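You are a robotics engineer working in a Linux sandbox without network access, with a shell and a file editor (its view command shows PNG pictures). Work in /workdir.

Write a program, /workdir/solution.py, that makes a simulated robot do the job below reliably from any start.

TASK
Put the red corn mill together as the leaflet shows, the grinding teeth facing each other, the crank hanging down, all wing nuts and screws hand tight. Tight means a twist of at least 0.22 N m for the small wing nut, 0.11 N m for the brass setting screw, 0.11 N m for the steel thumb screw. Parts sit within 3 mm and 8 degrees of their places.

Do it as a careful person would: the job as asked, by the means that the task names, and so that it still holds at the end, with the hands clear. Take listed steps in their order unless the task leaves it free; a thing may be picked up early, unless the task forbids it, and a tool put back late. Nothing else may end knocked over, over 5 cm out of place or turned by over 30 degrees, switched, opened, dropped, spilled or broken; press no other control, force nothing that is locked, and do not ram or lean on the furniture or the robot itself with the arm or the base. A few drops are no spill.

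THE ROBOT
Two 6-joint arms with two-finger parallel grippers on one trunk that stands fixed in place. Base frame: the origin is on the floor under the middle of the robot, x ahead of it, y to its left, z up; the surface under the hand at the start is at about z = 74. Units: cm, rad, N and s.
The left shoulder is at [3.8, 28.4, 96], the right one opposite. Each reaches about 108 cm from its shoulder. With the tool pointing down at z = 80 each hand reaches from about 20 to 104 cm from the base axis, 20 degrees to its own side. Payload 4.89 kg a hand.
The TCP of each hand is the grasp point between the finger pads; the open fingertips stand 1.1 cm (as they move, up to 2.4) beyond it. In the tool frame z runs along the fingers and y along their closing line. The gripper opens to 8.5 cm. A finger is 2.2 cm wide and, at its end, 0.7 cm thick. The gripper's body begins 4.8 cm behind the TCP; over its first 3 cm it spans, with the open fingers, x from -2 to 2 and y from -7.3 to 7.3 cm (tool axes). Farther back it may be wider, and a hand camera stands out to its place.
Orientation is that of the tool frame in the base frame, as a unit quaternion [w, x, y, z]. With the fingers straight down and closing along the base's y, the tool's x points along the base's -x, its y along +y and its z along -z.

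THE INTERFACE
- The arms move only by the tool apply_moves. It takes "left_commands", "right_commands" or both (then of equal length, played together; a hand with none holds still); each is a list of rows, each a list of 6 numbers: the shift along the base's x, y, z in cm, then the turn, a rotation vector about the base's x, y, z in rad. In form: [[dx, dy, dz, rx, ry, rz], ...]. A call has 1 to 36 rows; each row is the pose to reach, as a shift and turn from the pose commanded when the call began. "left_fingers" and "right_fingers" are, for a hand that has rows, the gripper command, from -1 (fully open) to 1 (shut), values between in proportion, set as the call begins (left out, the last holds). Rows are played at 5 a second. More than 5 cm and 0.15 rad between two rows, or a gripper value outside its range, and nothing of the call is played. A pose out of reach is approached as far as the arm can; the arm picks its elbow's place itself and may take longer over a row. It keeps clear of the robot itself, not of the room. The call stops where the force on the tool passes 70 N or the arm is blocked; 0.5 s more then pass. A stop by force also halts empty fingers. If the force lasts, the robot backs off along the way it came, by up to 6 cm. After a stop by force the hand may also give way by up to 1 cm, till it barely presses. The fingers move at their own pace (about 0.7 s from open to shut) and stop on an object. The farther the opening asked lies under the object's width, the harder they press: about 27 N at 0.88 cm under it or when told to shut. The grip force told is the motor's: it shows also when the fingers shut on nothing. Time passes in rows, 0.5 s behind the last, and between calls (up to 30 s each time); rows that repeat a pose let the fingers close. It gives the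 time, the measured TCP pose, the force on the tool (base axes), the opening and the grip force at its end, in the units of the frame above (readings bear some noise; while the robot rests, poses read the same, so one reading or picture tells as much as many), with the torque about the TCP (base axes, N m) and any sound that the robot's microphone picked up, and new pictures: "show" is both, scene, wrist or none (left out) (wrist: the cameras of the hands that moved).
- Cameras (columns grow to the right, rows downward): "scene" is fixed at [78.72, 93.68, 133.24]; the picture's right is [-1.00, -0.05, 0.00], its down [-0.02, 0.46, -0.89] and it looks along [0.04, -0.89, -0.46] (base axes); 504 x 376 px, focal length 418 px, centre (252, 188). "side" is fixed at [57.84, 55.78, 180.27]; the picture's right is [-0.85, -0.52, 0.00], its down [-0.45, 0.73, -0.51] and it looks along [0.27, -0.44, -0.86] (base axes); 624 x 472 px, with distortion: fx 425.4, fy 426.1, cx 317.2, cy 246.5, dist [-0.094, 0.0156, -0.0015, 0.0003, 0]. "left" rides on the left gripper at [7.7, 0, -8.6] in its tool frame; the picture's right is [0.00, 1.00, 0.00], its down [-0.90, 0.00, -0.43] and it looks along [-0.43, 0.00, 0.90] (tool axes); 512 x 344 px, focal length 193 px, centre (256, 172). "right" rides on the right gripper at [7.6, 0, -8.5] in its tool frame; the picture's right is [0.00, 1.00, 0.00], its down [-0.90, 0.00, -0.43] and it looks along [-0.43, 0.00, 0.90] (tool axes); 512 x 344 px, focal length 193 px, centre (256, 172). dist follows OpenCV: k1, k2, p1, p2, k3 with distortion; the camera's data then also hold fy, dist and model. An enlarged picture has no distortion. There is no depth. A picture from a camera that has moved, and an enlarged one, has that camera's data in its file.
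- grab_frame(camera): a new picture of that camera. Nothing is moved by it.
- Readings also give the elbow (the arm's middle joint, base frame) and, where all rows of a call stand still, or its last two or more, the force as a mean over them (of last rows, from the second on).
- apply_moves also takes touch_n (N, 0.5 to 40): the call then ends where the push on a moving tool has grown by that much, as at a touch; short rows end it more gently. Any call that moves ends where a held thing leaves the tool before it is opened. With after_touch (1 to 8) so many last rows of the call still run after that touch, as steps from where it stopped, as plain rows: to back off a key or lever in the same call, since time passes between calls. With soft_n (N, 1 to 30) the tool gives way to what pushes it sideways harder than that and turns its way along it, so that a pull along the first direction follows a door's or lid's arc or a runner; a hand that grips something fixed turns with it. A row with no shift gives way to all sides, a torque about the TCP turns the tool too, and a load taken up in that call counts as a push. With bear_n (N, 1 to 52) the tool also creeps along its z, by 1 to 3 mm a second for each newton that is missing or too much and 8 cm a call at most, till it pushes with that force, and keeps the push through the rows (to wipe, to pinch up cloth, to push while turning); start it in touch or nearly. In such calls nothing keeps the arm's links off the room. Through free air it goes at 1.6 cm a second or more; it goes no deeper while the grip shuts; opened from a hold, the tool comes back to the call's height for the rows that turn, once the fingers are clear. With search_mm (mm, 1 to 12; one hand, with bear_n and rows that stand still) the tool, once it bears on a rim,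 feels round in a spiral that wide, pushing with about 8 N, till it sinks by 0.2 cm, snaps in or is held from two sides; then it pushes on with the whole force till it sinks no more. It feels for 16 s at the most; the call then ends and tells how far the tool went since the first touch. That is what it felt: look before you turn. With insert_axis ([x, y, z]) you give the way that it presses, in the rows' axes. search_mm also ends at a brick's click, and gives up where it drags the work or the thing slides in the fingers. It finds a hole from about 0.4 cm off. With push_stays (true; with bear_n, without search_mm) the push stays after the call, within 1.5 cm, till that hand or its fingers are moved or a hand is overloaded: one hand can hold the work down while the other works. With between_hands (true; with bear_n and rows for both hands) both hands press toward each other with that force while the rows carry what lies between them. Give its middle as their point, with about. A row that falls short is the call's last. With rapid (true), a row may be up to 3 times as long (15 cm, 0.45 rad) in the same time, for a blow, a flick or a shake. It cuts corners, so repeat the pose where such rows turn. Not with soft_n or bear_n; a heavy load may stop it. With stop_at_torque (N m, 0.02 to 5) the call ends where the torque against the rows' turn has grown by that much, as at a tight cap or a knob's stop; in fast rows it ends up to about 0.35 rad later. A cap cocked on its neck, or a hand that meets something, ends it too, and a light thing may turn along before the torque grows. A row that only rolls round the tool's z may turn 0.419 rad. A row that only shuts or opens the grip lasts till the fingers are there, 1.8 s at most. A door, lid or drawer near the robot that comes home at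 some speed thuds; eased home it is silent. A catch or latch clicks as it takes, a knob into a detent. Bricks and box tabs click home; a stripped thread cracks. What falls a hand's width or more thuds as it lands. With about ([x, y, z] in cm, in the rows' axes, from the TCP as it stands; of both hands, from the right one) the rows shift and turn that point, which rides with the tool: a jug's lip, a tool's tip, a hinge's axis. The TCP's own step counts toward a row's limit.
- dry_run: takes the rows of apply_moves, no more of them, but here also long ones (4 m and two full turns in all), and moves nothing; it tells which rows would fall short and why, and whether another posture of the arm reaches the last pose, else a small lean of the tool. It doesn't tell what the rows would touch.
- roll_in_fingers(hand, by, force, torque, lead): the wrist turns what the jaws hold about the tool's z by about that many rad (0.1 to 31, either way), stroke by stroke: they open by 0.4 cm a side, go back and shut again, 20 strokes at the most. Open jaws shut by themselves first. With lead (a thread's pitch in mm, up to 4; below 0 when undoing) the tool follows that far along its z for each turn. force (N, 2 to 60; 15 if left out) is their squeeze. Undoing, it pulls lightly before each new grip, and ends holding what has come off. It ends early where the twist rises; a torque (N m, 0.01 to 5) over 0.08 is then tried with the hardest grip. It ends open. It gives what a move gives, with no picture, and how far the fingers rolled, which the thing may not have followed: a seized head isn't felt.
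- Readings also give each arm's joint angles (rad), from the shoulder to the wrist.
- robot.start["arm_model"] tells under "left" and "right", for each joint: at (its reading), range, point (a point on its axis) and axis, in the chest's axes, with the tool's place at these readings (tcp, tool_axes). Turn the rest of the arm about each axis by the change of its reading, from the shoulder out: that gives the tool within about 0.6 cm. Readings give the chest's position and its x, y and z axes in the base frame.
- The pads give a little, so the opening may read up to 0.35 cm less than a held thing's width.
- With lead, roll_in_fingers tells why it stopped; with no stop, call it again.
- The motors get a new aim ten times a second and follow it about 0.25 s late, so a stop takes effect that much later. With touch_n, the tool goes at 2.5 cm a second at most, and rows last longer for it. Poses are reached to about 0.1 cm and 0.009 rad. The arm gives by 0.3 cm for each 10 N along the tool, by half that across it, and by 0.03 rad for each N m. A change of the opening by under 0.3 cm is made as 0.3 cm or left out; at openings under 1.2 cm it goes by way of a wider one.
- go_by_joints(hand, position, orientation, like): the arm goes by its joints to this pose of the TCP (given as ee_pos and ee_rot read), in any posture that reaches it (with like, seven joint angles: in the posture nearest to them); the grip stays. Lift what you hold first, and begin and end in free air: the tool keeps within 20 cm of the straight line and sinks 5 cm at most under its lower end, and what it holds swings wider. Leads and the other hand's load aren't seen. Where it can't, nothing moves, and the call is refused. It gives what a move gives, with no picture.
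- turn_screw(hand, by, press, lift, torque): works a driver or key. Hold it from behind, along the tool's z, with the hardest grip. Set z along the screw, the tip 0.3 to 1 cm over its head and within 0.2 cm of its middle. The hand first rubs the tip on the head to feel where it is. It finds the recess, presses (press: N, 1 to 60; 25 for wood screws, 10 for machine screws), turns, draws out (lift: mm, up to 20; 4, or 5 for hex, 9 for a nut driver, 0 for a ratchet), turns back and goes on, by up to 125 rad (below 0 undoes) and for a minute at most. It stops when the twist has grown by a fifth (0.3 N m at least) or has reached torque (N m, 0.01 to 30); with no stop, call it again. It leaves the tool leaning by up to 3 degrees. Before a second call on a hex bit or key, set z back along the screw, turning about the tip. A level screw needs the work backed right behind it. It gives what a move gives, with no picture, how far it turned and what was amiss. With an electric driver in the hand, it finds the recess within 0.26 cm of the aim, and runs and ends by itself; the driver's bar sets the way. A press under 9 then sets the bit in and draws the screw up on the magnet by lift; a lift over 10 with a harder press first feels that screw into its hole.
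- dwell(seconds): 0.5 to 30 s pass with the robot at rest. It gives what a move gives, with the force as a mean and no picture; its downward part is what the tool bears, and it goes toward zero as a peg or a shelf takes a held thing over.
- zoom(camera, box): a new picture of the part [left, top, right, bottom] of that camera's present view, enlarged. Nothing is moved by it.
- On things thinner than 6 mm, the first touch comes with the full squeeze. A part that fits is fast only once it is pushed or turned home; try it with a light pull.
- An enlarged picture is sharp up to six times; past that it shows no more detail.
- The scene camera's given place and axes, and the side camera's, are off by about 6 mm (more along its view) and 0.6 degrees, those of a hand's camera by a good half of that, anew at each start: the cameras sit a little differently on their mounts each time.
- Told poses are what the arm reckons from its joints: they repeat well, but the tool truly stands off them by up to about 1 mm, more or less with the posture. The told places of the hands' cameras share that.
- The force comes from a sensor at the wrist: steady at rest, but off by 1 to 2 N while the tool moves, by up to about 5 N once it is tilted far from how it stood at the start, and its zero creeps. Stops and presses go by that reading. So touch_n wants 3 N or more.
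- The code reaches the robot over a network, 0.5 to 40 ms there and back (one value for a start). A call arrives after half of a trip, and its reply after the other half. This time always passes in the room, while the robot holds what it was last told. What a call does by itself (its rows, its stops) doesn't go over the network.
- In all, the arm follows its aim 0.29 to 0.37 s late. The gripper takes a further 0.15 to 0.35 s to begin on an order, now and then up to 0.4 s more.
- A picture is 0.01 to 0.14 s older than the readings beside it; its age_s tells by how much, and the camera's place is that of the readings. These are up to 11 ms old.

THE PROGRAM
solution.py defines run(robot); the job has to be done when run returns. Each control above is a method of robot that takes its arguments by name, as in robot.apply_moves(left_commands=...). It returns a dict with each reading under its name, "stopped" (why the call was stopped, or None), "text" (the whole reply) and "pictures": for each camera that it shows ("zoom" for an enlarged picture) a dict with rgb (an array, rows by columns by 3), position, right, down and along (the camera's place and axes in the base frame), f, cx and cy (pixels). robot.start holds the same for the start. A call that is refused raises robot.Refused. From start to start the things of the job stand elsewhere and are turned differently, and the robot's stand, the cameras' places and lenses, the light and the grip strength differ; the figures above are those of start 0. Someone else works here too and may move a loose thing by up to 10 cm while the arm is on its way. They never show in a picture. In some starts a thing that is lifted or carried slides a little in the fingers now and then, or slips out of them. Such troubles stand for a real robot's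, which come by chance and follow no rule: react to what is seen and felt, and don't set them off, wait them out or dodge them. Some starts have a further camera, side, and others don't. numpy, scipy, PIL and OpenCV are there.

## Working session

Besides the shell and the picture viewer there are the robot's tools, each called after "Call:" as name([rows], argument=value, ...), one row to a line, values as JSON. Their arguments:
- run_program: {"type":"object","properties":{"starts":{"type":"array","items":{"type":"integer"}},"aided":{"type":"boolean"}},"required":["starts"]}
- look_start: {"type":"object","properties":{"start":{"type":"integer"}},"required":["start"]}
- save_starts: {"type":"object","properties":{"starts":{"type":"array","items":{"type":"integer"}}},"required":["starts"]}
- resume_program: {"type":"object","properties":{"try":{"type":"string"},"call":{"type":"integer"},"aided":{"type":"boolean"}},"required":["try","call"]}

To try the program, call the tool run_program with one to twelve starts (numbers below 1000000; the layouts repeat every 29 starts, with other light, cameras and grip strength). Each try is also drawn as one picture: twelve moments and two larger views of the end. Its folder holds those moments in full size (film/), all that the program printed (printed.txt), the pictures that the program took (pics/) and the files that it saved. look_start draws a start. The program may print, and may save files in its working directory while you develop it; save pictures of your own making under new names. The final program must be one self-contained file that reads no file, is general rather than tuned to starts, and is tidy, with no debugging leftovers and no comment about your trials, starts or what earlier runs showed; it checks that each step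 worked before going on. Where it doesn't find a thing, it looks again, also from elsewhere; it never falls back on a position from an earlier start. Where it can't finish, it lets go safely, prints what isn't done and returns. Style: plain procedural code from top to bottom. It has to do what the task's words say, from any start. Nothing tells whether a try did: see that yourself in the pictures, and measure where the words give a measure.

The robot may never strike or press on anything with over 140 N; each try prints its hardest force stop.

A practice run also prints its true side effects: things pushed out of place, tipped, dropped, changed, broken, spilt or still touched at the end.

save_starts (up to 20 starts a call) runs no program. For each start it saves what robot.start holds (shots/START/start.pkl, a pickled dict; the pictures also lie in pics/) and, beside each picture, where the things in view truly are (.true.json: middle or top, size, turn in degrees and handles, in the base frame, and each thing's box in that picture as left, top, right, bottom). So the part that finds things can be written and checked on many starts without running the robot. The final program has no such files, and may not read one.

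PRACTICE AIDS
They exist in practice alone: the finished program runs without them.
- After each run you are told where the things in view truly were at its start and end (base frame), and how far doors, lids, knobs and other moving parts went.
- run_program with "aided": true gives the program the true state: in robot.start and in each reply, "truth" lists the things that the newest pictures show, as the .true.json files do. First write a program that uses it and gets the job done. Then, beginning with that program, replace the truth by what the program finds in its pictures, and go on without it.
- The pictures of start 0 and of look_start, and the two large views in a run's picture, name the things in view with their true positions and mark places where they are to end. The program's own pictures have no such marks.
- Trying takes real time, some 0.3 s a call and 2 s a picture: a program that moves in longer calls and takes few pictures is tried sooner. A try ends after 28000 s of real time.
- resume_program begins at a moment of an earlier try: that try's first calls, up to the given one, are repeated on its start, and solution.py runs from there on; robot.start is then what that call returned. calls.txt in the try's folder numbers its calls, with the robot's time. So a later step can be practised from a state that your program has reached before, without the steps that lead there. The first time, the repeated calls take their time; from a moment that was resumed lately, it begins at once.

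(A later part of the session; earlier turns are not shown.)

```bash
    points, grips = SHAPES[name]["points"], []
    for point, closing, thickness in PARTS[name]["pinches"]:
        frame = aim(point, closing, PARTS[name]["axis"] + 0.001 * vec(*point)) @ spin(X, np.pi / 2)
        states = [(0, thickness + 0.25)] + [(way, opening_for(thickness)) for way in (0, 2, 5)]
        for turn in (a @ b for a in turns(Y, 24) for b in turns(Z, 2)):
            for depth in (0.2, 0.5, 0.9):
                T = frame @ turn @ shift(z=depth - fingertip(thickness))
                if all(gripper_gaps(back(T, way), opening, points).min() > 0.02 for way, opening in states):
                    merit = 0.8 * depth - 0.1 * np.linalg.norm(point - points.mean(0))
                    grips += [(alike @ T, thickness, merit) for alike in PARTS[name]["turns"]]
    return grips


def fit_together(a, b):
    """Whether two grippers can hold a part at once, and either can come and go while the other holds it."""
    def clear(held, T, opening):
        one, two = (held[0], round(held[1], 1)), (T, round(opening, 1))
        return all(gripper_gaps(*u, apply(v[0], gripper_shape(v[1])["points"])).min() > 0.15
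                   for u, v in ((one, two), (two, one)))

    return a[0][:3, 2] @ b[0][:3, 2] < 0.3 and clear(a, *b[:2]) and all(
        clear(held, back(T, way), opening_for(thickness))
        for way in (0, 2.5, 5) for held, (T, thickness, _) in ((a, b), (b, a)))


def choices(name, hand):
    """The kinds of grip that a hand may take a part in, the most useful first, each with the tries that it is worth.

    The other hand should hold it so that the hand that puts it on can take over."""
    if hand == PARTS[name]["hand"]:
        return [(final_grips(name), lambda grip: True, 2), (spare_grips(name), lambda grip: True, 0)]
    return [(spare_grips(name), lambda grip: any(fit_together(grip, final) for final in final_grips(name)), 0),
            (spare_grips(name), lambda grip: True, 0)]


def least_comfort(hand, states, around):
    """The least comfort of some (tool pose, opening) pairs; it gives up at the first that will not do."""
    least = np.inf
    for T, opening in states:
        least = min(least, comfort(hand, T, opening, around))
        if least < 0.5:
            return -np.inf
    return least


def on_its_way(name):
    """Whether a part is between its standoff and its seat."""
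    before, beside, askew = off_seat(name)
    return -0.6 < before < PARTS[name]["standoff"] + 0.2 and beside < 0.9 and askew < 0.5


def best_grasp(name, hand, grips, useful):
    """The grip that suits best for taking a part from where it rests, or None."""
    around, options = surroundings(hand, [name], alone=True), []
    away = way_out(name) if on_its_way(name) else Z
    for grip in sorted(grips, key=lambda grip: (where[name] @ grip[0])[:3, 2] @ away - grip[2]):
        T, opening = where[name] @ grip[0], opening_for(grip[1])
        states = [(T, grip[1]), (T, opening), (back(T, 2), opening), (back(T, 5), opening), (moved(T, 2 * away), grip[1])]
        score = least_comfort(hand, states, around) if T[2, 2] < 0.2 else -np.inf
        if score > 0 and useful(grip):
            options.append((score + grip[2], grip))
            if len(options) == 40:
                break
    return max(options, key=lambda option: option[0], default=(0, None))[1]


def see_lying(name, pictures, doubt):
    """Measures a resting part; it has to show in the newest picture."""
    spread = (doubt, doubt, 0.08, 0.015, 0.015, 0.05)
    T, found, _ = measure(name, where[name], pictures, spread, pose(middle_of(name, where[name])))
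    if found[-1] < 0.3:
        raise Setback(f"the {name} is not where it was")
    where[name] = T


def close_on(hand, name, grip, tries):
    set_fingers(hand, 0)
    if abs(width(hand) - grip[1]) > min(0.35, 0.6 * grip[1]):
        raise Setback(f"the {name} is not between the fingers")
    hands[hand].update(load=name, grip=inv(grip[0]), tries=tries)


def let_go(hand, opening, way=5):
    hands[hand]["load"] = None
    glide(hand, [tool(hand)])
    set_fingers(hand, opening)
    go(hand, back(tool(hand), way), speed=1.5)


def pick_up(name):
    """Takes a part from where it rests, with whichever hand can. Gives that hand."""
    own = PARTS[name]["hand"]
    for hand, kind in ((own, 0), (other(own), 0), (own, 1), (other(own), 1)):
        grips, useful, tries = choices(name, hand)[kind]
        grip = best_grasp(name, hand, grips, useful)
        if grip:
            break
    else:
        raise Setback(f"there is no room to take the {name}")
    park(other(hand))
    set_fingers(hand, opening_for(grip[1]))
    lens = back(where[name] @ grip[0], 5) @ hands[hand]["mount"]
    pictures = [look_at(hand, name, unit((where[name] - lens)[:3, 3]))]
    see_lying(name, pictures, 0.25)
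    travel(hand, back(where[name] @ grip[0], 5))
    pictures.append(snapshot(hand, points_of(name)))
    see_lying(name, pictures, 0.15)
    go(hand, where[name] @ grip[0], speed=0.5, touch_n=8)
    see_lying(name, [snapshot(hand, points_of(name))], 0.03)
    close_on(hand, name, grip, tries)
    withdraw(hand)
    return hand


def withdraw(hand):
    """Takes a load that has just been gripped off what it rests on; if it holds fast, it is let go."""
    name, start = hands[hand]["load"], tool(hand)
    if on_its_way(name):
        target = moved(start, way_out(name) * (PARTS[name]["standoff"] + 0.5 - off_seat(name)[0]))
        if glide(hand, [target], speed=0.5, touch_n=25):
            let_go(hand, opening_for(width(hand)))
            raise Setback(f"the {name} does not come off")
    else:
        free = comfort(hand, moved(start, 4 * Z), width(hand), surroundings(hand)) > 2
        go(hand, moved(start, (4 if free else 2) * Z), speed=1)


def see_grip(hand, pictures, doubt):
    """Measures where a load truly is; the last picture is its own hand's. Tells whether it sits as it did."""
    name = hands[hand]["load"]
    true_tool = pictures[-1]["told"] @ inv(hands[hand]["mount"])
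    guess, tips = true_tool @ hands[hand]["grip"], true_tool @ shift(z=1.5)
    fits = [measure(name, guess, pictures, (doubt, 0.1, doubt, 0.02, doubt / 4, 0.02), tips)]
    if np.mean(fits[0][1]) < 0.66:
        slides = [tips @ pose((0, 0, z), a * Y) @ inv(tips) @ guess for z in (0, 1) for a in np.linspace(-1, 1, 9)]
        fits += [measure(name, T, pictures, (0.4, 0.1, 0.4, 0.03, 0.08, 0.03), tips) for T in slides]
    T, found, _ = max(fits, key=lambda fit: np.mean(fit[1]) + fit[2] + 0.04 * (fit is fits[0]))
    if np.mean(found) < 0.45:
        raise Setback(f"the {name} does not show between the fingers")
    where[name] = T
    slid = np.linalg.norm(apply(T @ inv(guess), tips[:3, 3]) - tips[:3, 3]) > 0.15 or angle(T, guess) > 0.06
    if slid:
        hands[hand]["grip"] = inv(true_tool) @ T
    return not slid


def best_meeting(giver, held, grip):
    """The pose of a load at which the other hand takes it over most easily in some grip, and how easily."""
    name, taker = hands[giver]["load"], other(giver)
    line = (held[0] - grip[0])[:3, 2] * SIDE[giver]
    centred = inv(aim((held[0] + grip[0])[:3, 3] / 2, line, X + 0.6 * Y + 0.3 * Z))
    arounds = {hand: surroundings(hand, [name], alone=True) for hand in hands}
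    best = -np.inf, None
    for offset in ((-14, 0, 8), (-17, 0, 14), (-22, 0, 20)):
        for turn in (spin(Z, a) @ BACKWARD @ turn for a in (0, 0.45, -0.45) for turn in turns(Z, 12)):
            T = pose(where["mill"][:3, 3] + offset) @ turn @ centred
            score = least_comfort(taker, [(back(T @ grip[0], way), 8.5) for way in (0, 15, 7)], arounds[taker])
            if score > best[0]:
                score = min(score, least_comfort(giver, [(back(T @ held[0], way), 8.5) for way in (0, 15, 7)],
                                                 arounds[giver]))
            if score > best[0]:
                around = surroundings(taker, [name], [T @ held[0]], alone=True)
                room = clearance(giver, reach(giver, T @ held[0]), held[1], arounds[giver], load_points(giver))
                if room > 2 and comfort(taker, back(T @ grip[0], 15), 8.5, around) > 2:
                    best = score, T
    return best


def plan_hand_over(giver):
    name = hands[giver]["load"]
    held = inv(hands[giver]["grip"]), width(giver), 0
    for grips, useful, tries in choices(name, other(giver)):
        options = []
        for grip in sorted(grips, key=lambda grip: 0.5 * held[0][:3, 2] @ grip[0][:3, 2] - grip[2]):
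            if fit_together(held, grip) and useful(grip):
                score, T = best_meeting(giver, held, grip)
                options.append((score + grip[2], T, grip, tries))
                if score > 4 or len(options) == 12:
                    break
        if any(option[1] is not None for option in options):
            return max(options, key=lambda option: option[0])[1:]
    raise Setback(f"the {name} cannot be handed over")


def hand_over(giver):
    """Passes a load to the other hand. Gives that hand."""
    name, taker = hands[giver]["load"], other(giver)
    park(taker)
    meeting, grip, tries = plan_hand_over(giver)
    travel(giver, meeting @ inv(hands[giver]["grip"]))
    set_fingers(taker, opening_for(grip[1]))
    travel(taker, back(where[name] @ grip[0], 15))
    for way, doubt in ((9, 0.35), (4, 0.15)):
        go(taker, back(where[name] @ grip[0], way), speed=1.5)
        see_grip(giver, [snapshot(hand, points_of(name)) for hand in (taker, giver)], doubt)
        if not fit_together((inv(hands[giver]["grip"]), width(giver), 0), grip):
            raise Setback(f"the {name} has slid in the fingers")
    go(taker, where[name] @ grip[0], speed=0.5, touch_n=8)
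    close_on(taker, name, grip, tries)
    let_go(giver, opening_for(width(giver)), 15)
    park(giver)
    return taker


def put_down(hand):
    """Lowers a load onto a free part of the table and lets go of it."""
    name, around, load = hands[hand]["load"], surroundings(hand), load_points(hand)
    places = grid((70, 0), (95, 45), 5) * (1, SIDE[hand])
    targets = [aim((*place, link["table"] + max(load[:, 2].max(), 2.5) + 3), -Z, -X) for place in places]
    targets = [T for T in targets if reach(hand, T) is not None]
    target = max(targets, key=lambda T: clearance(hand, reach(hand, T), 8.5, around, load) - abs(T[0, 3] - 80) / 50)
    travel(hand, target)
    glide(hand, [moved(target, (link["table"] + 2.7 - target[2, 3]) * Z)], speed=0.4, touch_n=5)
    let_go(hand, opening_for(width(hand)))
    return name


E
cat > src/h_fit.py <<'E'
# ---------------------------------------------------------------- putting parts on

def watch(hand, name, later):
    """Takes the free hand to where its camera looks at a part's seat, clear of the other hand's later poses."""
    side = -SIDE[hand]
    point = seat_of(name)[:3, 3] + 2 * side * Y
    directions = vec((0.15, 0.35, -1), (0.4, 0.45, -1), (0.7, 0.6, -1), (0.3, 0.9, -1), (0.4, 1, -0.6), (0.2, 1, -0.3))
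    go_to_any(hand, (T for direction in directions * (1, side, 1) for away in (25, 29)
                     for T in view_poses(hand, point, direction, away, [side * Y, -X, X, Z])), later)


def registered(hand, name):
    """A picture of a part at the mill, with the camera's pose corrected by how the part's carrier shows in it."""
    carrier, seat = CARRIERS.get(name, "mill"), seat_of(name)
    body = points_of(carrier)
    gaps = np.linalg.norm(body - seat[:3, 3], axis=1)
    picture = snapshot(hand, np.r_[points_of(name), body[gaps < gaps.min() + 3.5]])
    seen = measure(carrier, where[carrier], [picture], [0.06] * 3 + [0.001] * 3, seat)[0]
    picture["told"] = where[carrier] @ inv(seen) @ picture["told"]
    return picture


def both_views(name):
    hand = PARTS[name]["hand"]
    return [registered(other(hand), name), registered(hand, name)]


def look_again(name):
    """Measures a part that has been let go at the mill. Gives how far its hand truly stands off its told place."""
    hand, pictures = PARTS[name]["hand"], both_views(name)
    spread = (0.15, 0.15, 0.15, *(0.03 + 0.04 * np.abs(PARTS[name]["axis"])))
    T, found, _ = measure(name, where[name], pictures, spread)
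    if max(found) < 0.45:
        raise Setback(f"the {name} does not show on the mill")
    where[name] = T
    return (pictures[1]["told"] @ inv(hands[hand]["mount"]) - tool(hand))[:3, 3]


def easiest_way_in(name):
    """The tool's pose on the seated part that is easiest with the present grip, and a pose behind it."""
    part, out = PARTS[name], way_out(name)
    hand, around = part["hand"], surroundings(part["hand"], alone=True)
    options = []
    for rank, turn in enumerate(part["turns"]):
        home = seat_of(name) @ turn @ inv(hands[hand]["grip"])
        score = min(comfort(hand, moved(home, out * way), width(hand), around)
                    for way in (max(part["depth"], 0) + 0.2, part["standoff"] + 1))
        options.append((min(score, 4.2 if name in ROUND else 2) - 0.001 * rank, home))
    score, home = max(options, key=lambda option: option[0])
    if score < -1:
        raise Setback(f"there is no room to put on the {name} as it is held")
    return [home, back(home, 6)]


def line_up(name):
    """Brings the held part before its seat. Gives the tool's pose with the part seated."""
    hand, standoff, out = PARTS[name]["hand"], PARTS[name]["standoff"], way_out(name)
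    for _ in range(4):
        poses = best_stroke(name, inv(hands[hand]["grip"])) if name in THREADS else easiest_way_in(name)
        seat = poses[0] @ hands[hand]["grip"]
        travel(hand, moved(poses[0], out * (standoff + 1)))
        watch(other(hand), name, poses)
        for doubt in (0.35, 0.15):
            if not see_grip(hand, both_views(name), doubt):
                break
            home = (pose((seat - where[name])[:3, 3]) if name in THREADS else seat @ inv(where[name])) @ hands[hand]["goal"]
            go(hand, moved(home, out * standoff), speed=1)
        else:
            return home
    raise Setback(f"the {name} keeps sliding in the fingers")


def push_to(hand, home, out, depth, force=10):
    """Pushes along the way in, down to a depth before home (below zero: beyond it) or till something resists."""
    glide(hand, [moved(home, out * depth)], speed=0.35, touch_n=force)
    if (tool(hand) - home)[:3, 3] @ out > max(depth, 0) + 0.25:
        raise Setback(f"the {hand} hand meets resistance too early")


def set_on(name):
    """Takes the held part as far toward its seat as its grip allows, and lets go of it."""
    part, out = PARTS[name], way_out(name)
    hand, home = part["hand"], line_up(name)
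    if name in THREADS:
        start_thread(name, home)
    elif name == "auger":
        push_to(hand, home, out, 12, 15)
        see_grip(hand, both_views(name), 0.15)
        push_to(hand, nearest_seat(name) @ inv(where[name]) @ hands[hand]["goal"], out, part["depth"], 15)
    else:
        push_to(hand, home, out, part["depth"])
    let_go(hand, width(hand) + part["slack"], 3 if name == "yoke" or name in THREADS else 5)


def push_auger_home():
    """A new grip on the auger's square takes it the rest of the way."""
    hand, out = PARTS["auger"]["hand"], way_out("auger")
    look_again("auger")
    grip = leaning((0, 1.85, 0), 0.9, X, (-35,), (Y,), 1.6)[0]
    home, before = seat_of("auger") @ grip[0], off_seat("auger")[0]
    grip = inv(nearest_seat("auger")) @ home, grip[1]
    set_fingers(hand, 3.2)
    travel(hand, back(where["auger"] @ grip[0], 4))
    go(hand, where["auger"] @ grip[0], speed=0.5, touch_n=8)
    close_on(hand, "auger", grip, 0)
    home = moved(home, np.cross(out, np.cross((where["auger"] - seat_of("auger"))[:3, 3], out)))
    go(hand, moved(home, out * before), speed=0.5)
    push_to(hand, home, out, -0.5, 15)
    let_go(hand, 3)


def push_yoke_home():
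    """There is no room for a finger behind a seated yoke, so the back of a finger pushes it the last bit."""
    hand, out = PARTS["yoke"]["hand"], way_out("yoke")
    press = seat_of("yoke") @ leaning((0, 2.12, 0), 0.3, Y, (-20,), (-X,), 0)[0][0]
    set_fingers(hand, 0)
    travel(hand, back(moved(press, out * 1.8), 3))
    go(hand, moved(press, out * 1.8), speed=1)
    push_to(hand, press, out, -0.4)
    go(hand, moved(press, out), back(moved(press, out), 5), speed=1)
    where["yoke"] = nearest_seat("yoke")


E
cat > src/i_screw.py <<'E'
# ---------------------------------------------------------------- nuts and screws

def twist(hand):
    """The torque with which the tool turns about its z."""
    return -float(vec(*readings[hand + "_torque"]) @ tool(hand)[:3, 2])


def screwed(grip, by, advance=0.0):
    """How the tool moves, in its own frame, to turn a screw in that it holds in some grip."""
    return inv(grip) @ pose((0, 0, -advance), (0, 0, -by)) @ grip


def roll(hand, grip, by, step, pitch=0.0, **options):
    """Turns the tool about a screw's axis in rows of about that step, and follows the thread."""
    angles = np.linspace(0, by, int(np.ceil(abs(by) / step - 1e-6)) + 1)[1:]
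    return play(hand, [hands[hand]["goal"] @ screwed(grip, a, pitch * a / (2 * np.pi)) for a in angles], **options)


def best_stroke(name, grip):
    """The tool's poses through the easiest stroke of half a turn and a bit more, on a seated screw.

    Where the wrist would pass through its straight posture, the stroke's axis dips a little."""
    hand, seat = PARTS[name]["hand"], seat_of(name)
    around, options = surroundings(hand, [name], alone=True), []
    for dip in (0, 0.03, 0.045, 0.06, 0.08):
        for first in turns(Z, 16):
            start = aim(seat[:3, 3], seat[:3, 2] + dip * Z, X) @ first @ grip
            sweep = [back(start @ screwed(grip, a), way) for way in (0, 4) for a in np.linspace(0, np.pi + 0.5, 9)]
            score = least_comfort(hand, [(T, THREADS[name][2]) for T in sweep], around)
            if score > 0 and np.abs(np.diff([reach(hand, T)[5] for T in sweep[:9]])).max() < 1:
                options.append((score + 0.2 * start[0, 0] - 15 * dip, sweep[::2]))
    if not options:
        raise Setback(f"there is no room to turn the {name}")
    return max(options, key=lambda option: option[0])[1]


def start_thread(name, home):
    """Sets a held screw on its thread and gives it half a turn; a light pull tells whether it has caught."""
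    hand, out = PARTS[name]["hand"], way_out(name)
    glide(hand, [moved(home, out * 0.3)], speed=0.2, touch_n=5)
    if (tool(hand) - home)[:3, 3] @ out > 0.9:
        raise Setback(f"the {name} does not meet its thread")
    roll(hand, inv(hands[hand]["grip"]), np.pi, 0.13, THREADS[name][0] + 0.16, stop_at_torque=0.3)
    turned = tool(hand)
    glide(hand, [moved(turned, 0.5 * out)], speed=0.2, touch_n=5)
    if distance(tool(hand), turned) > 0.35:
        raise Setback(f"the {name} has not caught its thread")
    glide(hand, [turned], speed=0.3)


def tighten(name):
    """Turns a winged nut or screw home by half turns, till it takes half as much twist again as tight."""
    hand, (pitch, tight, opening) = PARTS[name]["hand"], THREADS[name]
    grip, thickness = PARTS[name]["grips"][0]
    sweep = best_stroke(name, grip)
    watch(other(hand), name, sweep)
    sag = look_again(name)
    start = moved(sweep[0], way_out(name) * off_seat(name)[0] - sag)
    wings = start[:3, :2].T @ where[name][:3, 0]
    done = max(0, (np.arctan2(wings[1], wings[0]) + 0.15) % np.pi - 0.15)
    set_fingers(hand, opening)
    travel(hand, back(start @ screwed(grip, done), 3))
    go(hand, start @ screwed(grip, done), speed=0.5, touch_n=8)
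    idle = [twist(hand)]
    for _ in range(20):
        set_fingers(hand, 0)
        if abs(width(hand) - thickness) > 0.3:
            raise Setback(f"the fingers miss the wings of the {name}")
        if roll(hand, grip, np.pi - done, 0.13, pitch, stop_at_torque=0.4 * tight + 0.06):
            break
        set_fingers(hand, opening)
        idle.append(twist(hand))
        roll(hand, grip, -np.pi, np.pi / 8)
        idle.append(twist(hand))
        done = 0
    else:
        raise Setback(f"the {name} does not get tight")
    felt = [0, 0]
    while min(felt[-2:]) < 1.45 * tight:
        if len(felt) > 20:
            raise Setback(f"the {name} does not get tight")
        play(hand, [hands[hand]["goal"] @ screwed(grip, 0.035)] * 2)
        felt.append(twist(hand) - np.median(idle))
    where[name] = aim(seat_of(name)[:3, 3], way_out(name), tool(hand)[:3, 0])
    let_go(hand, opening, 4)
    return felt


E
git mv 2>/dev/null; rm src/h_screw.py
cat > src/x_run.py <<'E'
# ---------------------------------------------------------------- the job

def holder():
    """The hand that holds a part, or None."""
    return next((hand for hand in hands if hands[hand]["load"]), None)


def is_set_on(name):
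    """Whether a part rests on the mill at least as far in as it is taken in its first grip."""
    before, beside, askew = off_seat(name)
    far = 0.95 if name in THREADS else {"auger": 8.5, "yoke": 1.25}.get(name, 0.27)
    return -0.3 < before < far and beside < 0.27 + 0.06 * before and askew < (0.8 if name == "auger" else 0.15)


def find_again(name):
    """Looks for a part that is not where it should be: on its way to the seat if it was near there, else elsewhere."""
    if name not in where:
        return find(name)
    last, seat, standoff = where[name], nearest_seat(name), PARTS[name]["standoff"]
    before, beside, _ = off_seat(name)
    guesses = [moved(seat, way_out(name) * way) for way in np.arange(0, standoff, 0.5)]
    guesses.sort(key=lambda T: distance(T, last))
    if not (-2 < before < standoff + 4 and beside < 4 and inspect(name, guesses[0], [last, *guesses])):
        where.pop(name, None)
        find(name, middle_of(name, last))


def assemble(name, again):
    """Takes a part from wherever it is to its seat, and checks that it is there."""
    if again and not holder():
        find_again(name)
    if holder() or not is_set_on(name):
        hand = holder() or pick_up(name)
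        for _ in range(4):
            if hands[hand]["tries"] <= 0:
                hand = hand_over(hand)
        if hands[hand]["tries"] <= 0:
            raise Setback(f"the {name} does not come into a grip that will do")
        set_on(name)
    if name in THREADS:
        tighten(name)
    elif name == "auger":
        push_auger_home()
    elif name == "yoke":
        push_yoke_home()
    look_again(name)
    before, beside, askew = off_seat(name)
    if np.hypot(before, beside) > 0.27 or askew > 0.12:
        raise Setback(f"the {name} is not home")


def recover():
    """After a setback: gets empty hands clear, and takes a load off the mill or, if its grip is of no use, puts it down."""
    call("dwell", seconds=1.5)
    for hand, state in hands.items():
        state["goal"] = tool(hand)
        if width(hand) < 0.12:
            state["load"] = None
        if not state["load"] and clearance(hand, joints(hand), width(hand), surroundings(hand)) < 1:
            if readings[hand + "_finger_force"] > 5 and width(hand) > 0.12:
                set_fingers(hand, opening_for(width(hand)))
            glide(hand, [back(tool(hand), 7)], speed=1, touch_n=15)
    hand = holder()
    if hand:
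        hands[hand]["tries"] -= 1
        if on_its_way(hands[hand]["load"]):
            withdraw(hand)
        if hands[hand]["tries"] < -2:
            put_down(hand)


def persist(step, tries):
    """Does a step till it works, recovering after each setback. Tells whether it has worked."""
    for attempt in range(tries):
        try:
            if attempt:
                recover()
            step(attempt > 0)
            return True
        except Setback as trouble:
            print(f"setback: {trouble}")
    return False


def clear_away(_):
    if holder():
        put_down(holder())
    for hand in hands:
        park(hand)


def connect(robot):
    link.update(robot=robot, table=74.0)
    readings.update(robot.start)
    for hand in SIDE:
        mount = inv(tool(hand)) @ told_pose(robot.start["pictures"][hand])
        hands[hand] = {"goal": tool(hand), "mount": mount, "lens": shift(), "load": None}


def run(robot):
    connect(robot)
    left_to_do = list(SEATS)
    if persist(lambda _: survey(), 2):
        while left_to_do and persist(lambda again: assemble(left_to_do[0], again), 10):
            left_to_do.pop(0)
    if left_to_do:
        persist(lambda _: recover(), 1)
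    persist(clear_away, 3)
    print("not put on: " + ", ".join(left_to_do) if left_to_do else "the mill is put together")
E
python3 - <<'E'
s=open('/workdir/src/y_dev.py').read()
a=s.index('_spot = spot'); b=s.index('_prepared = prepared')
s=s[:a]+'''def quiet(f, show):
    def g(*a, **k):
        old = DEV.get("quiet"); DEV["quiet"] = True
        try: r = f(*a, **k)
        finally: DEV["quiet"] = old
        if not old: show(r, *a)
        return r
    return g


def brief(T): return f"{T[:3, 3].round(1)} {turn_of(T).round(2)}"
spot = quiet(spot, lambda r, name, *a: print(f"  #{DEV['n']} spot {name}", [f"{brief(T)} {s:.2f}" for T, f, s in r[:1 if not DEV.get('surveyed') else 3]], [round(float(f[2]), 2) for f in r]))
def show_closest(T, name, guesses, pictures):
    DEV["quiet"] = False
    if T is None: print(f"  #{DEV['n']} closest {name}: none"); note(name, guesses[0], guesses[0], [0], pictures)
    else: print(f"  #{DEV['n']} closest {name}", brief(T)); measure(name, T, pictures, [0.01] * 3 + [0.001] * 3)
    DEV["truthful"](name)
closest_fit = quiet(closest_fit, show_closest)
def show_grip(ok, hand, pictures, doubt):
    name = hands[hand]["load"]
    guess = pictures[-1]["told"] @ inv(hands[hand]["mount"]) @ DEV["grip"]
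    T, found, score = _measure(name, where[name], pictures, [0.01] * 3 + [0.001] * 3)
    note(name, where[name], guess, found + [score], pictures)
    if not ok: print("  slid", brief(inv(DEV["grip"] @ inv(hands[hand]["grip"]))))
_see_grip = quiet(see_grip, show_grip)
def see_grip(hand, *a):
    DEV["grip"] = hands[hand]["grip"]
    return _see_grip(hand, *a)
def truthful(name):
    word = {"ring": "ring", "first wing nut": "wing", "second wing nut": "wing", "setting screw": "setting", "thumb screw": "thumb", "hopper": "funnel"}.get(name, name)
    print("  truth", [(t["centre"], t["yaw"]) for t in readings.get("truth") or [] if " " + word in " " + t["name"]])
DEV["truthful"] = truthful
_tighten = tighten
def tighten(*a):
    print("  felt", np.round(_tighten(*a), 2))
_close_on = close_on
def close_on(hand, name, grip, tries):
    try: _close_on(hand, name, grip, tries)
    finally: print(f"  #{DEV['n']} close {hand} {name} w={width(hand)} of {grip[1]} tries {tries} grip {brief(grip[0])} z {tool(hand)[:3, 2].round(2)}")
_recover = recover
def recover():
    save("trouble%d" % DEV["n"])
    _recover()
_assemble = assemble
def assemble(name, again):
    if not again: save(name.split()[0])
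    DEV["surveyed"] = True
    if again: truthful(name)
    _assemble(name, again)


'''+s[b:]
a=s.index('def fresh'); b=s.index('import sys, io')
s=s[:a]+s[b:]
s=s.replace('if name in SEATS and distance','if name in SEATS and "mill" in where and distance')
s=s.replace('''    print(f"  #{DEV['n']} fit {name}''','''    if name in CARRIERS.values() and len(pictures) == 1 and T[2, 3] > 84: name_ = "mill"; tag = ""
    else: name_ = name
    print(f"  #{DEV['n']} fit {name_}''')
s=s.replace('l.startswith(("!!", "ALL", "Trace", "not done"))','l.startswith(("!!", "the mill is", "Trace", "not put", "setback"))')
s=s.replace('''    print(f"== saved {tag}''','''    print(f"== before {tag}''')
open('/workdir/src/y_dev.py','w').write(s)
E
cat > t6.py <<'E'
from ol import *
for name in SEATS:
    t=time.time(); r=rests(name); g=spare_grips(name)
    print(name, len(turned_round(name,r)), [(tuple((-T[2,:3]).round(2)+0), round(T[2,3],2)) for T in r].__repr__().replace('np.float64',''), len(g), len(final_grips(name)), round(time.time()-t,1))
E
./mk.sh xz.py && python3 t6.py
```

```text
ring 38 [(((0.0), (0.0), (-1.0)), (4.05)), (((0.0), (1.0), (0.0)), (0.69)), (((0.0), (-1.0), (0.0)), (0.0))] 1888 6 3.6
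auger 74 [(((0.0), (0.0), (-1.0)), (2.8)), (((0.63), (0.0), (0.77)), (1.98)), (((0.0), (1.0), (0.0)), (3.44)), (((0.0), (-1.0), (0.0)), (17.35))] 3272 8 3.5
disc 38 [(((0.0), (0.0), (-1.0)), (4.1)), (((0.0), (-1.0), (0.0)), (0.0)), (((0.0), (1.0), (0.0)), (2.02))] 3096 24 2.1
thimble 38 [(((0.0), (0.0), (-1.0)), (0.0)), (((0.0), (0.0), (1.0)), (1.62)), (((0.96), (0.29), (0.0)), (1.0))] 5184 144 0.3
yoke 108 [(((0.0), (0.0), (-1.0)), (1.1)), (((0.0), (-1.0), (0.0)), (0.51)), (((0.0), (1.0), (0.0)), (0.9))] 560 8 0.5
first wing nut 288 [(((0.0), (0.0), (-1.0)), (0.0)), (((0.0), (0.89), (0.47)), (1.08)), (((0.13), (0.98), (0.14)), (0.82)), (((-0.13), (0.98), (0.14)), (0.82)), (((0.0), (0.0), (1.0)), (1.9)), (((0.61), (0.47), (-0.63)), (0.64)), (((0.61), (-0.47), (-0.63)), (0.64)), (((1.0), (0.0), (0.0)), (1.7))] 588 2 0.2
second wing nut 288 [(((0.0), (0.0), (-1.0)), (0.0)), (((0.0), (0.89), (0.47)), (1.08)), (((0.13), (0.98), (0.14)), (0.82)), (((-0.13), (0.98), (0.14)), (0.82)), (((0.0), (0.0), (1.0)), (1.9)), (((0.61), (0.47), (-0.63)), (0.64)), (((0.61), (-0.47), (-0.63)), (0.64)), (((1.0), (0.0), (0.0)), (1.7))] 588 2 0.2
setting screw 144 [(((0.0), (0.0), (-1.0)), (0.2)), (((0.0), (-0.97), (0.23)), (1.18)), (((0.0), (0.0), (1.0)), (4.0)), (((0.86), (0.0), (-0.52)), (0.34))] 616 2 0.2
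collar 38 [(((0.0), (0.0), (-1.0)), (0.0)), (((0.0), (0.0), (1.0)), (0.9)), (((-0.47), (0.88), (0.0)), (1.38))] 1728 96 0.1
crank 144 [(((1.0), (0.0), (0.0)), (1.4)), (((-1.0), (0.0), (0.0)), (1.4)), (((0.0), (1.0), (-0.06)), (1.18)), (((0.06), (-0.88), (0.47)), (1.72))] 569 2 1.8
thumb screw 180 [(((0.0), (0.0), (-1.0)), (0.2)), (((0.0), (0.98), (0.2)), (1.08)), (((-0.92), (0.0), (-0.39)), (0.28)), (((0.0), (0.0), (1.0)), (4.0)), (((-0.61), (0.0), (0.8)), (3.73))] 588 2 0.2
guard 432 [(((0.0), (0.0), (-1.0)), (2.05)), (((-0.78), (0.0), (0.63)), (2.25)), (((-0.73), (-0.32), (0.6)), (1.75)), (((0.78), (0.0), (0.63)), (2.25)), (((0.0), (1.0), (0.0)), (3.8)), (((0.73), (-0.32), (0.6)), (1.75)), (((0.0), (-0.67), (-0.74)), (0.51)), (((0.0), (-0.57), (0.82)), (1.74)), (((0.0), (0.0), (1.0)), (2.96)), (((0.0), (-1.0), (0.0)), (0.75)), (((-0.5), (-0.87), (0.0)), (1.03)), (((0.5), (-0.87), (0.0)), (1.03))] 372 2 0.7
hopper 38 [(((0.0), (0.0), (-1.0)), (0.0)), (((0.0), (0.0), (1.0)), (10.76)), (((-0.91), (-0.09), (-0.4)), (1.97))] 504 72 1.0
cover 74 [(((0.0), (0.0), (-1.0)), (0.0)), (((0.0), (0.0), (1.0)), (4.1)), (((-0.04), (0.42), (0.9)), (4.12)), (((-0.1), (1.0), (0.0)), (6.47))] 1632 48 0.9
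```

```bash
cd /workdir; ls; ls src; cat mk.sh; wc -l src/*.py
```

```text
__pycache__
b_old.py
body.pkl
body2.pkl
e1.py
f1.py
f2.py
f3.py
f4.py
f5.py
f6.py
f7.py
f8.py
kin.py
lib0.py
mk.sh
mont.py
off.py
ol.py
p.sh
pics
runs
shapefit.py
shots
solution.py
src
src_v1
start0
t1.py
t2.py
t3.py
t4.py
t5.py
t6.py
v
x0.py
x1.py
x2.py
xz.py
a_math.py
b_solid.py
c_things.py
c_w_parts.py
d_arm.py
e_see.py
f_find.py
g_handle.py
h_fit.py
i_screw.py
x_run.py
y_dev.py
#!/bin/bash
# mk.sh extras... : dev build;  mk.sh : final build
cd /workdir
if [ $# -gt 0 ]; then cat src/[a-x]_*.py src/y_dev.py "$@" > solution.py; else cat src/[a-x]_*.py > solution.py; fi
python3 -m py_compile solution.py
   92 src/a_math.py
  133 src/b_solid.py
  163 src/c_things.py
  103 src/c_w_parts.py
  252 src/d_arm.py
  201 src/e_see.py
  213 src/f_find.py
  233 src/g_handle.py
  123 src/h_fit.py
   88 src/i_screw.py
  109 src/x_run.py
  143 src/y_dev.py
 1853 total
```

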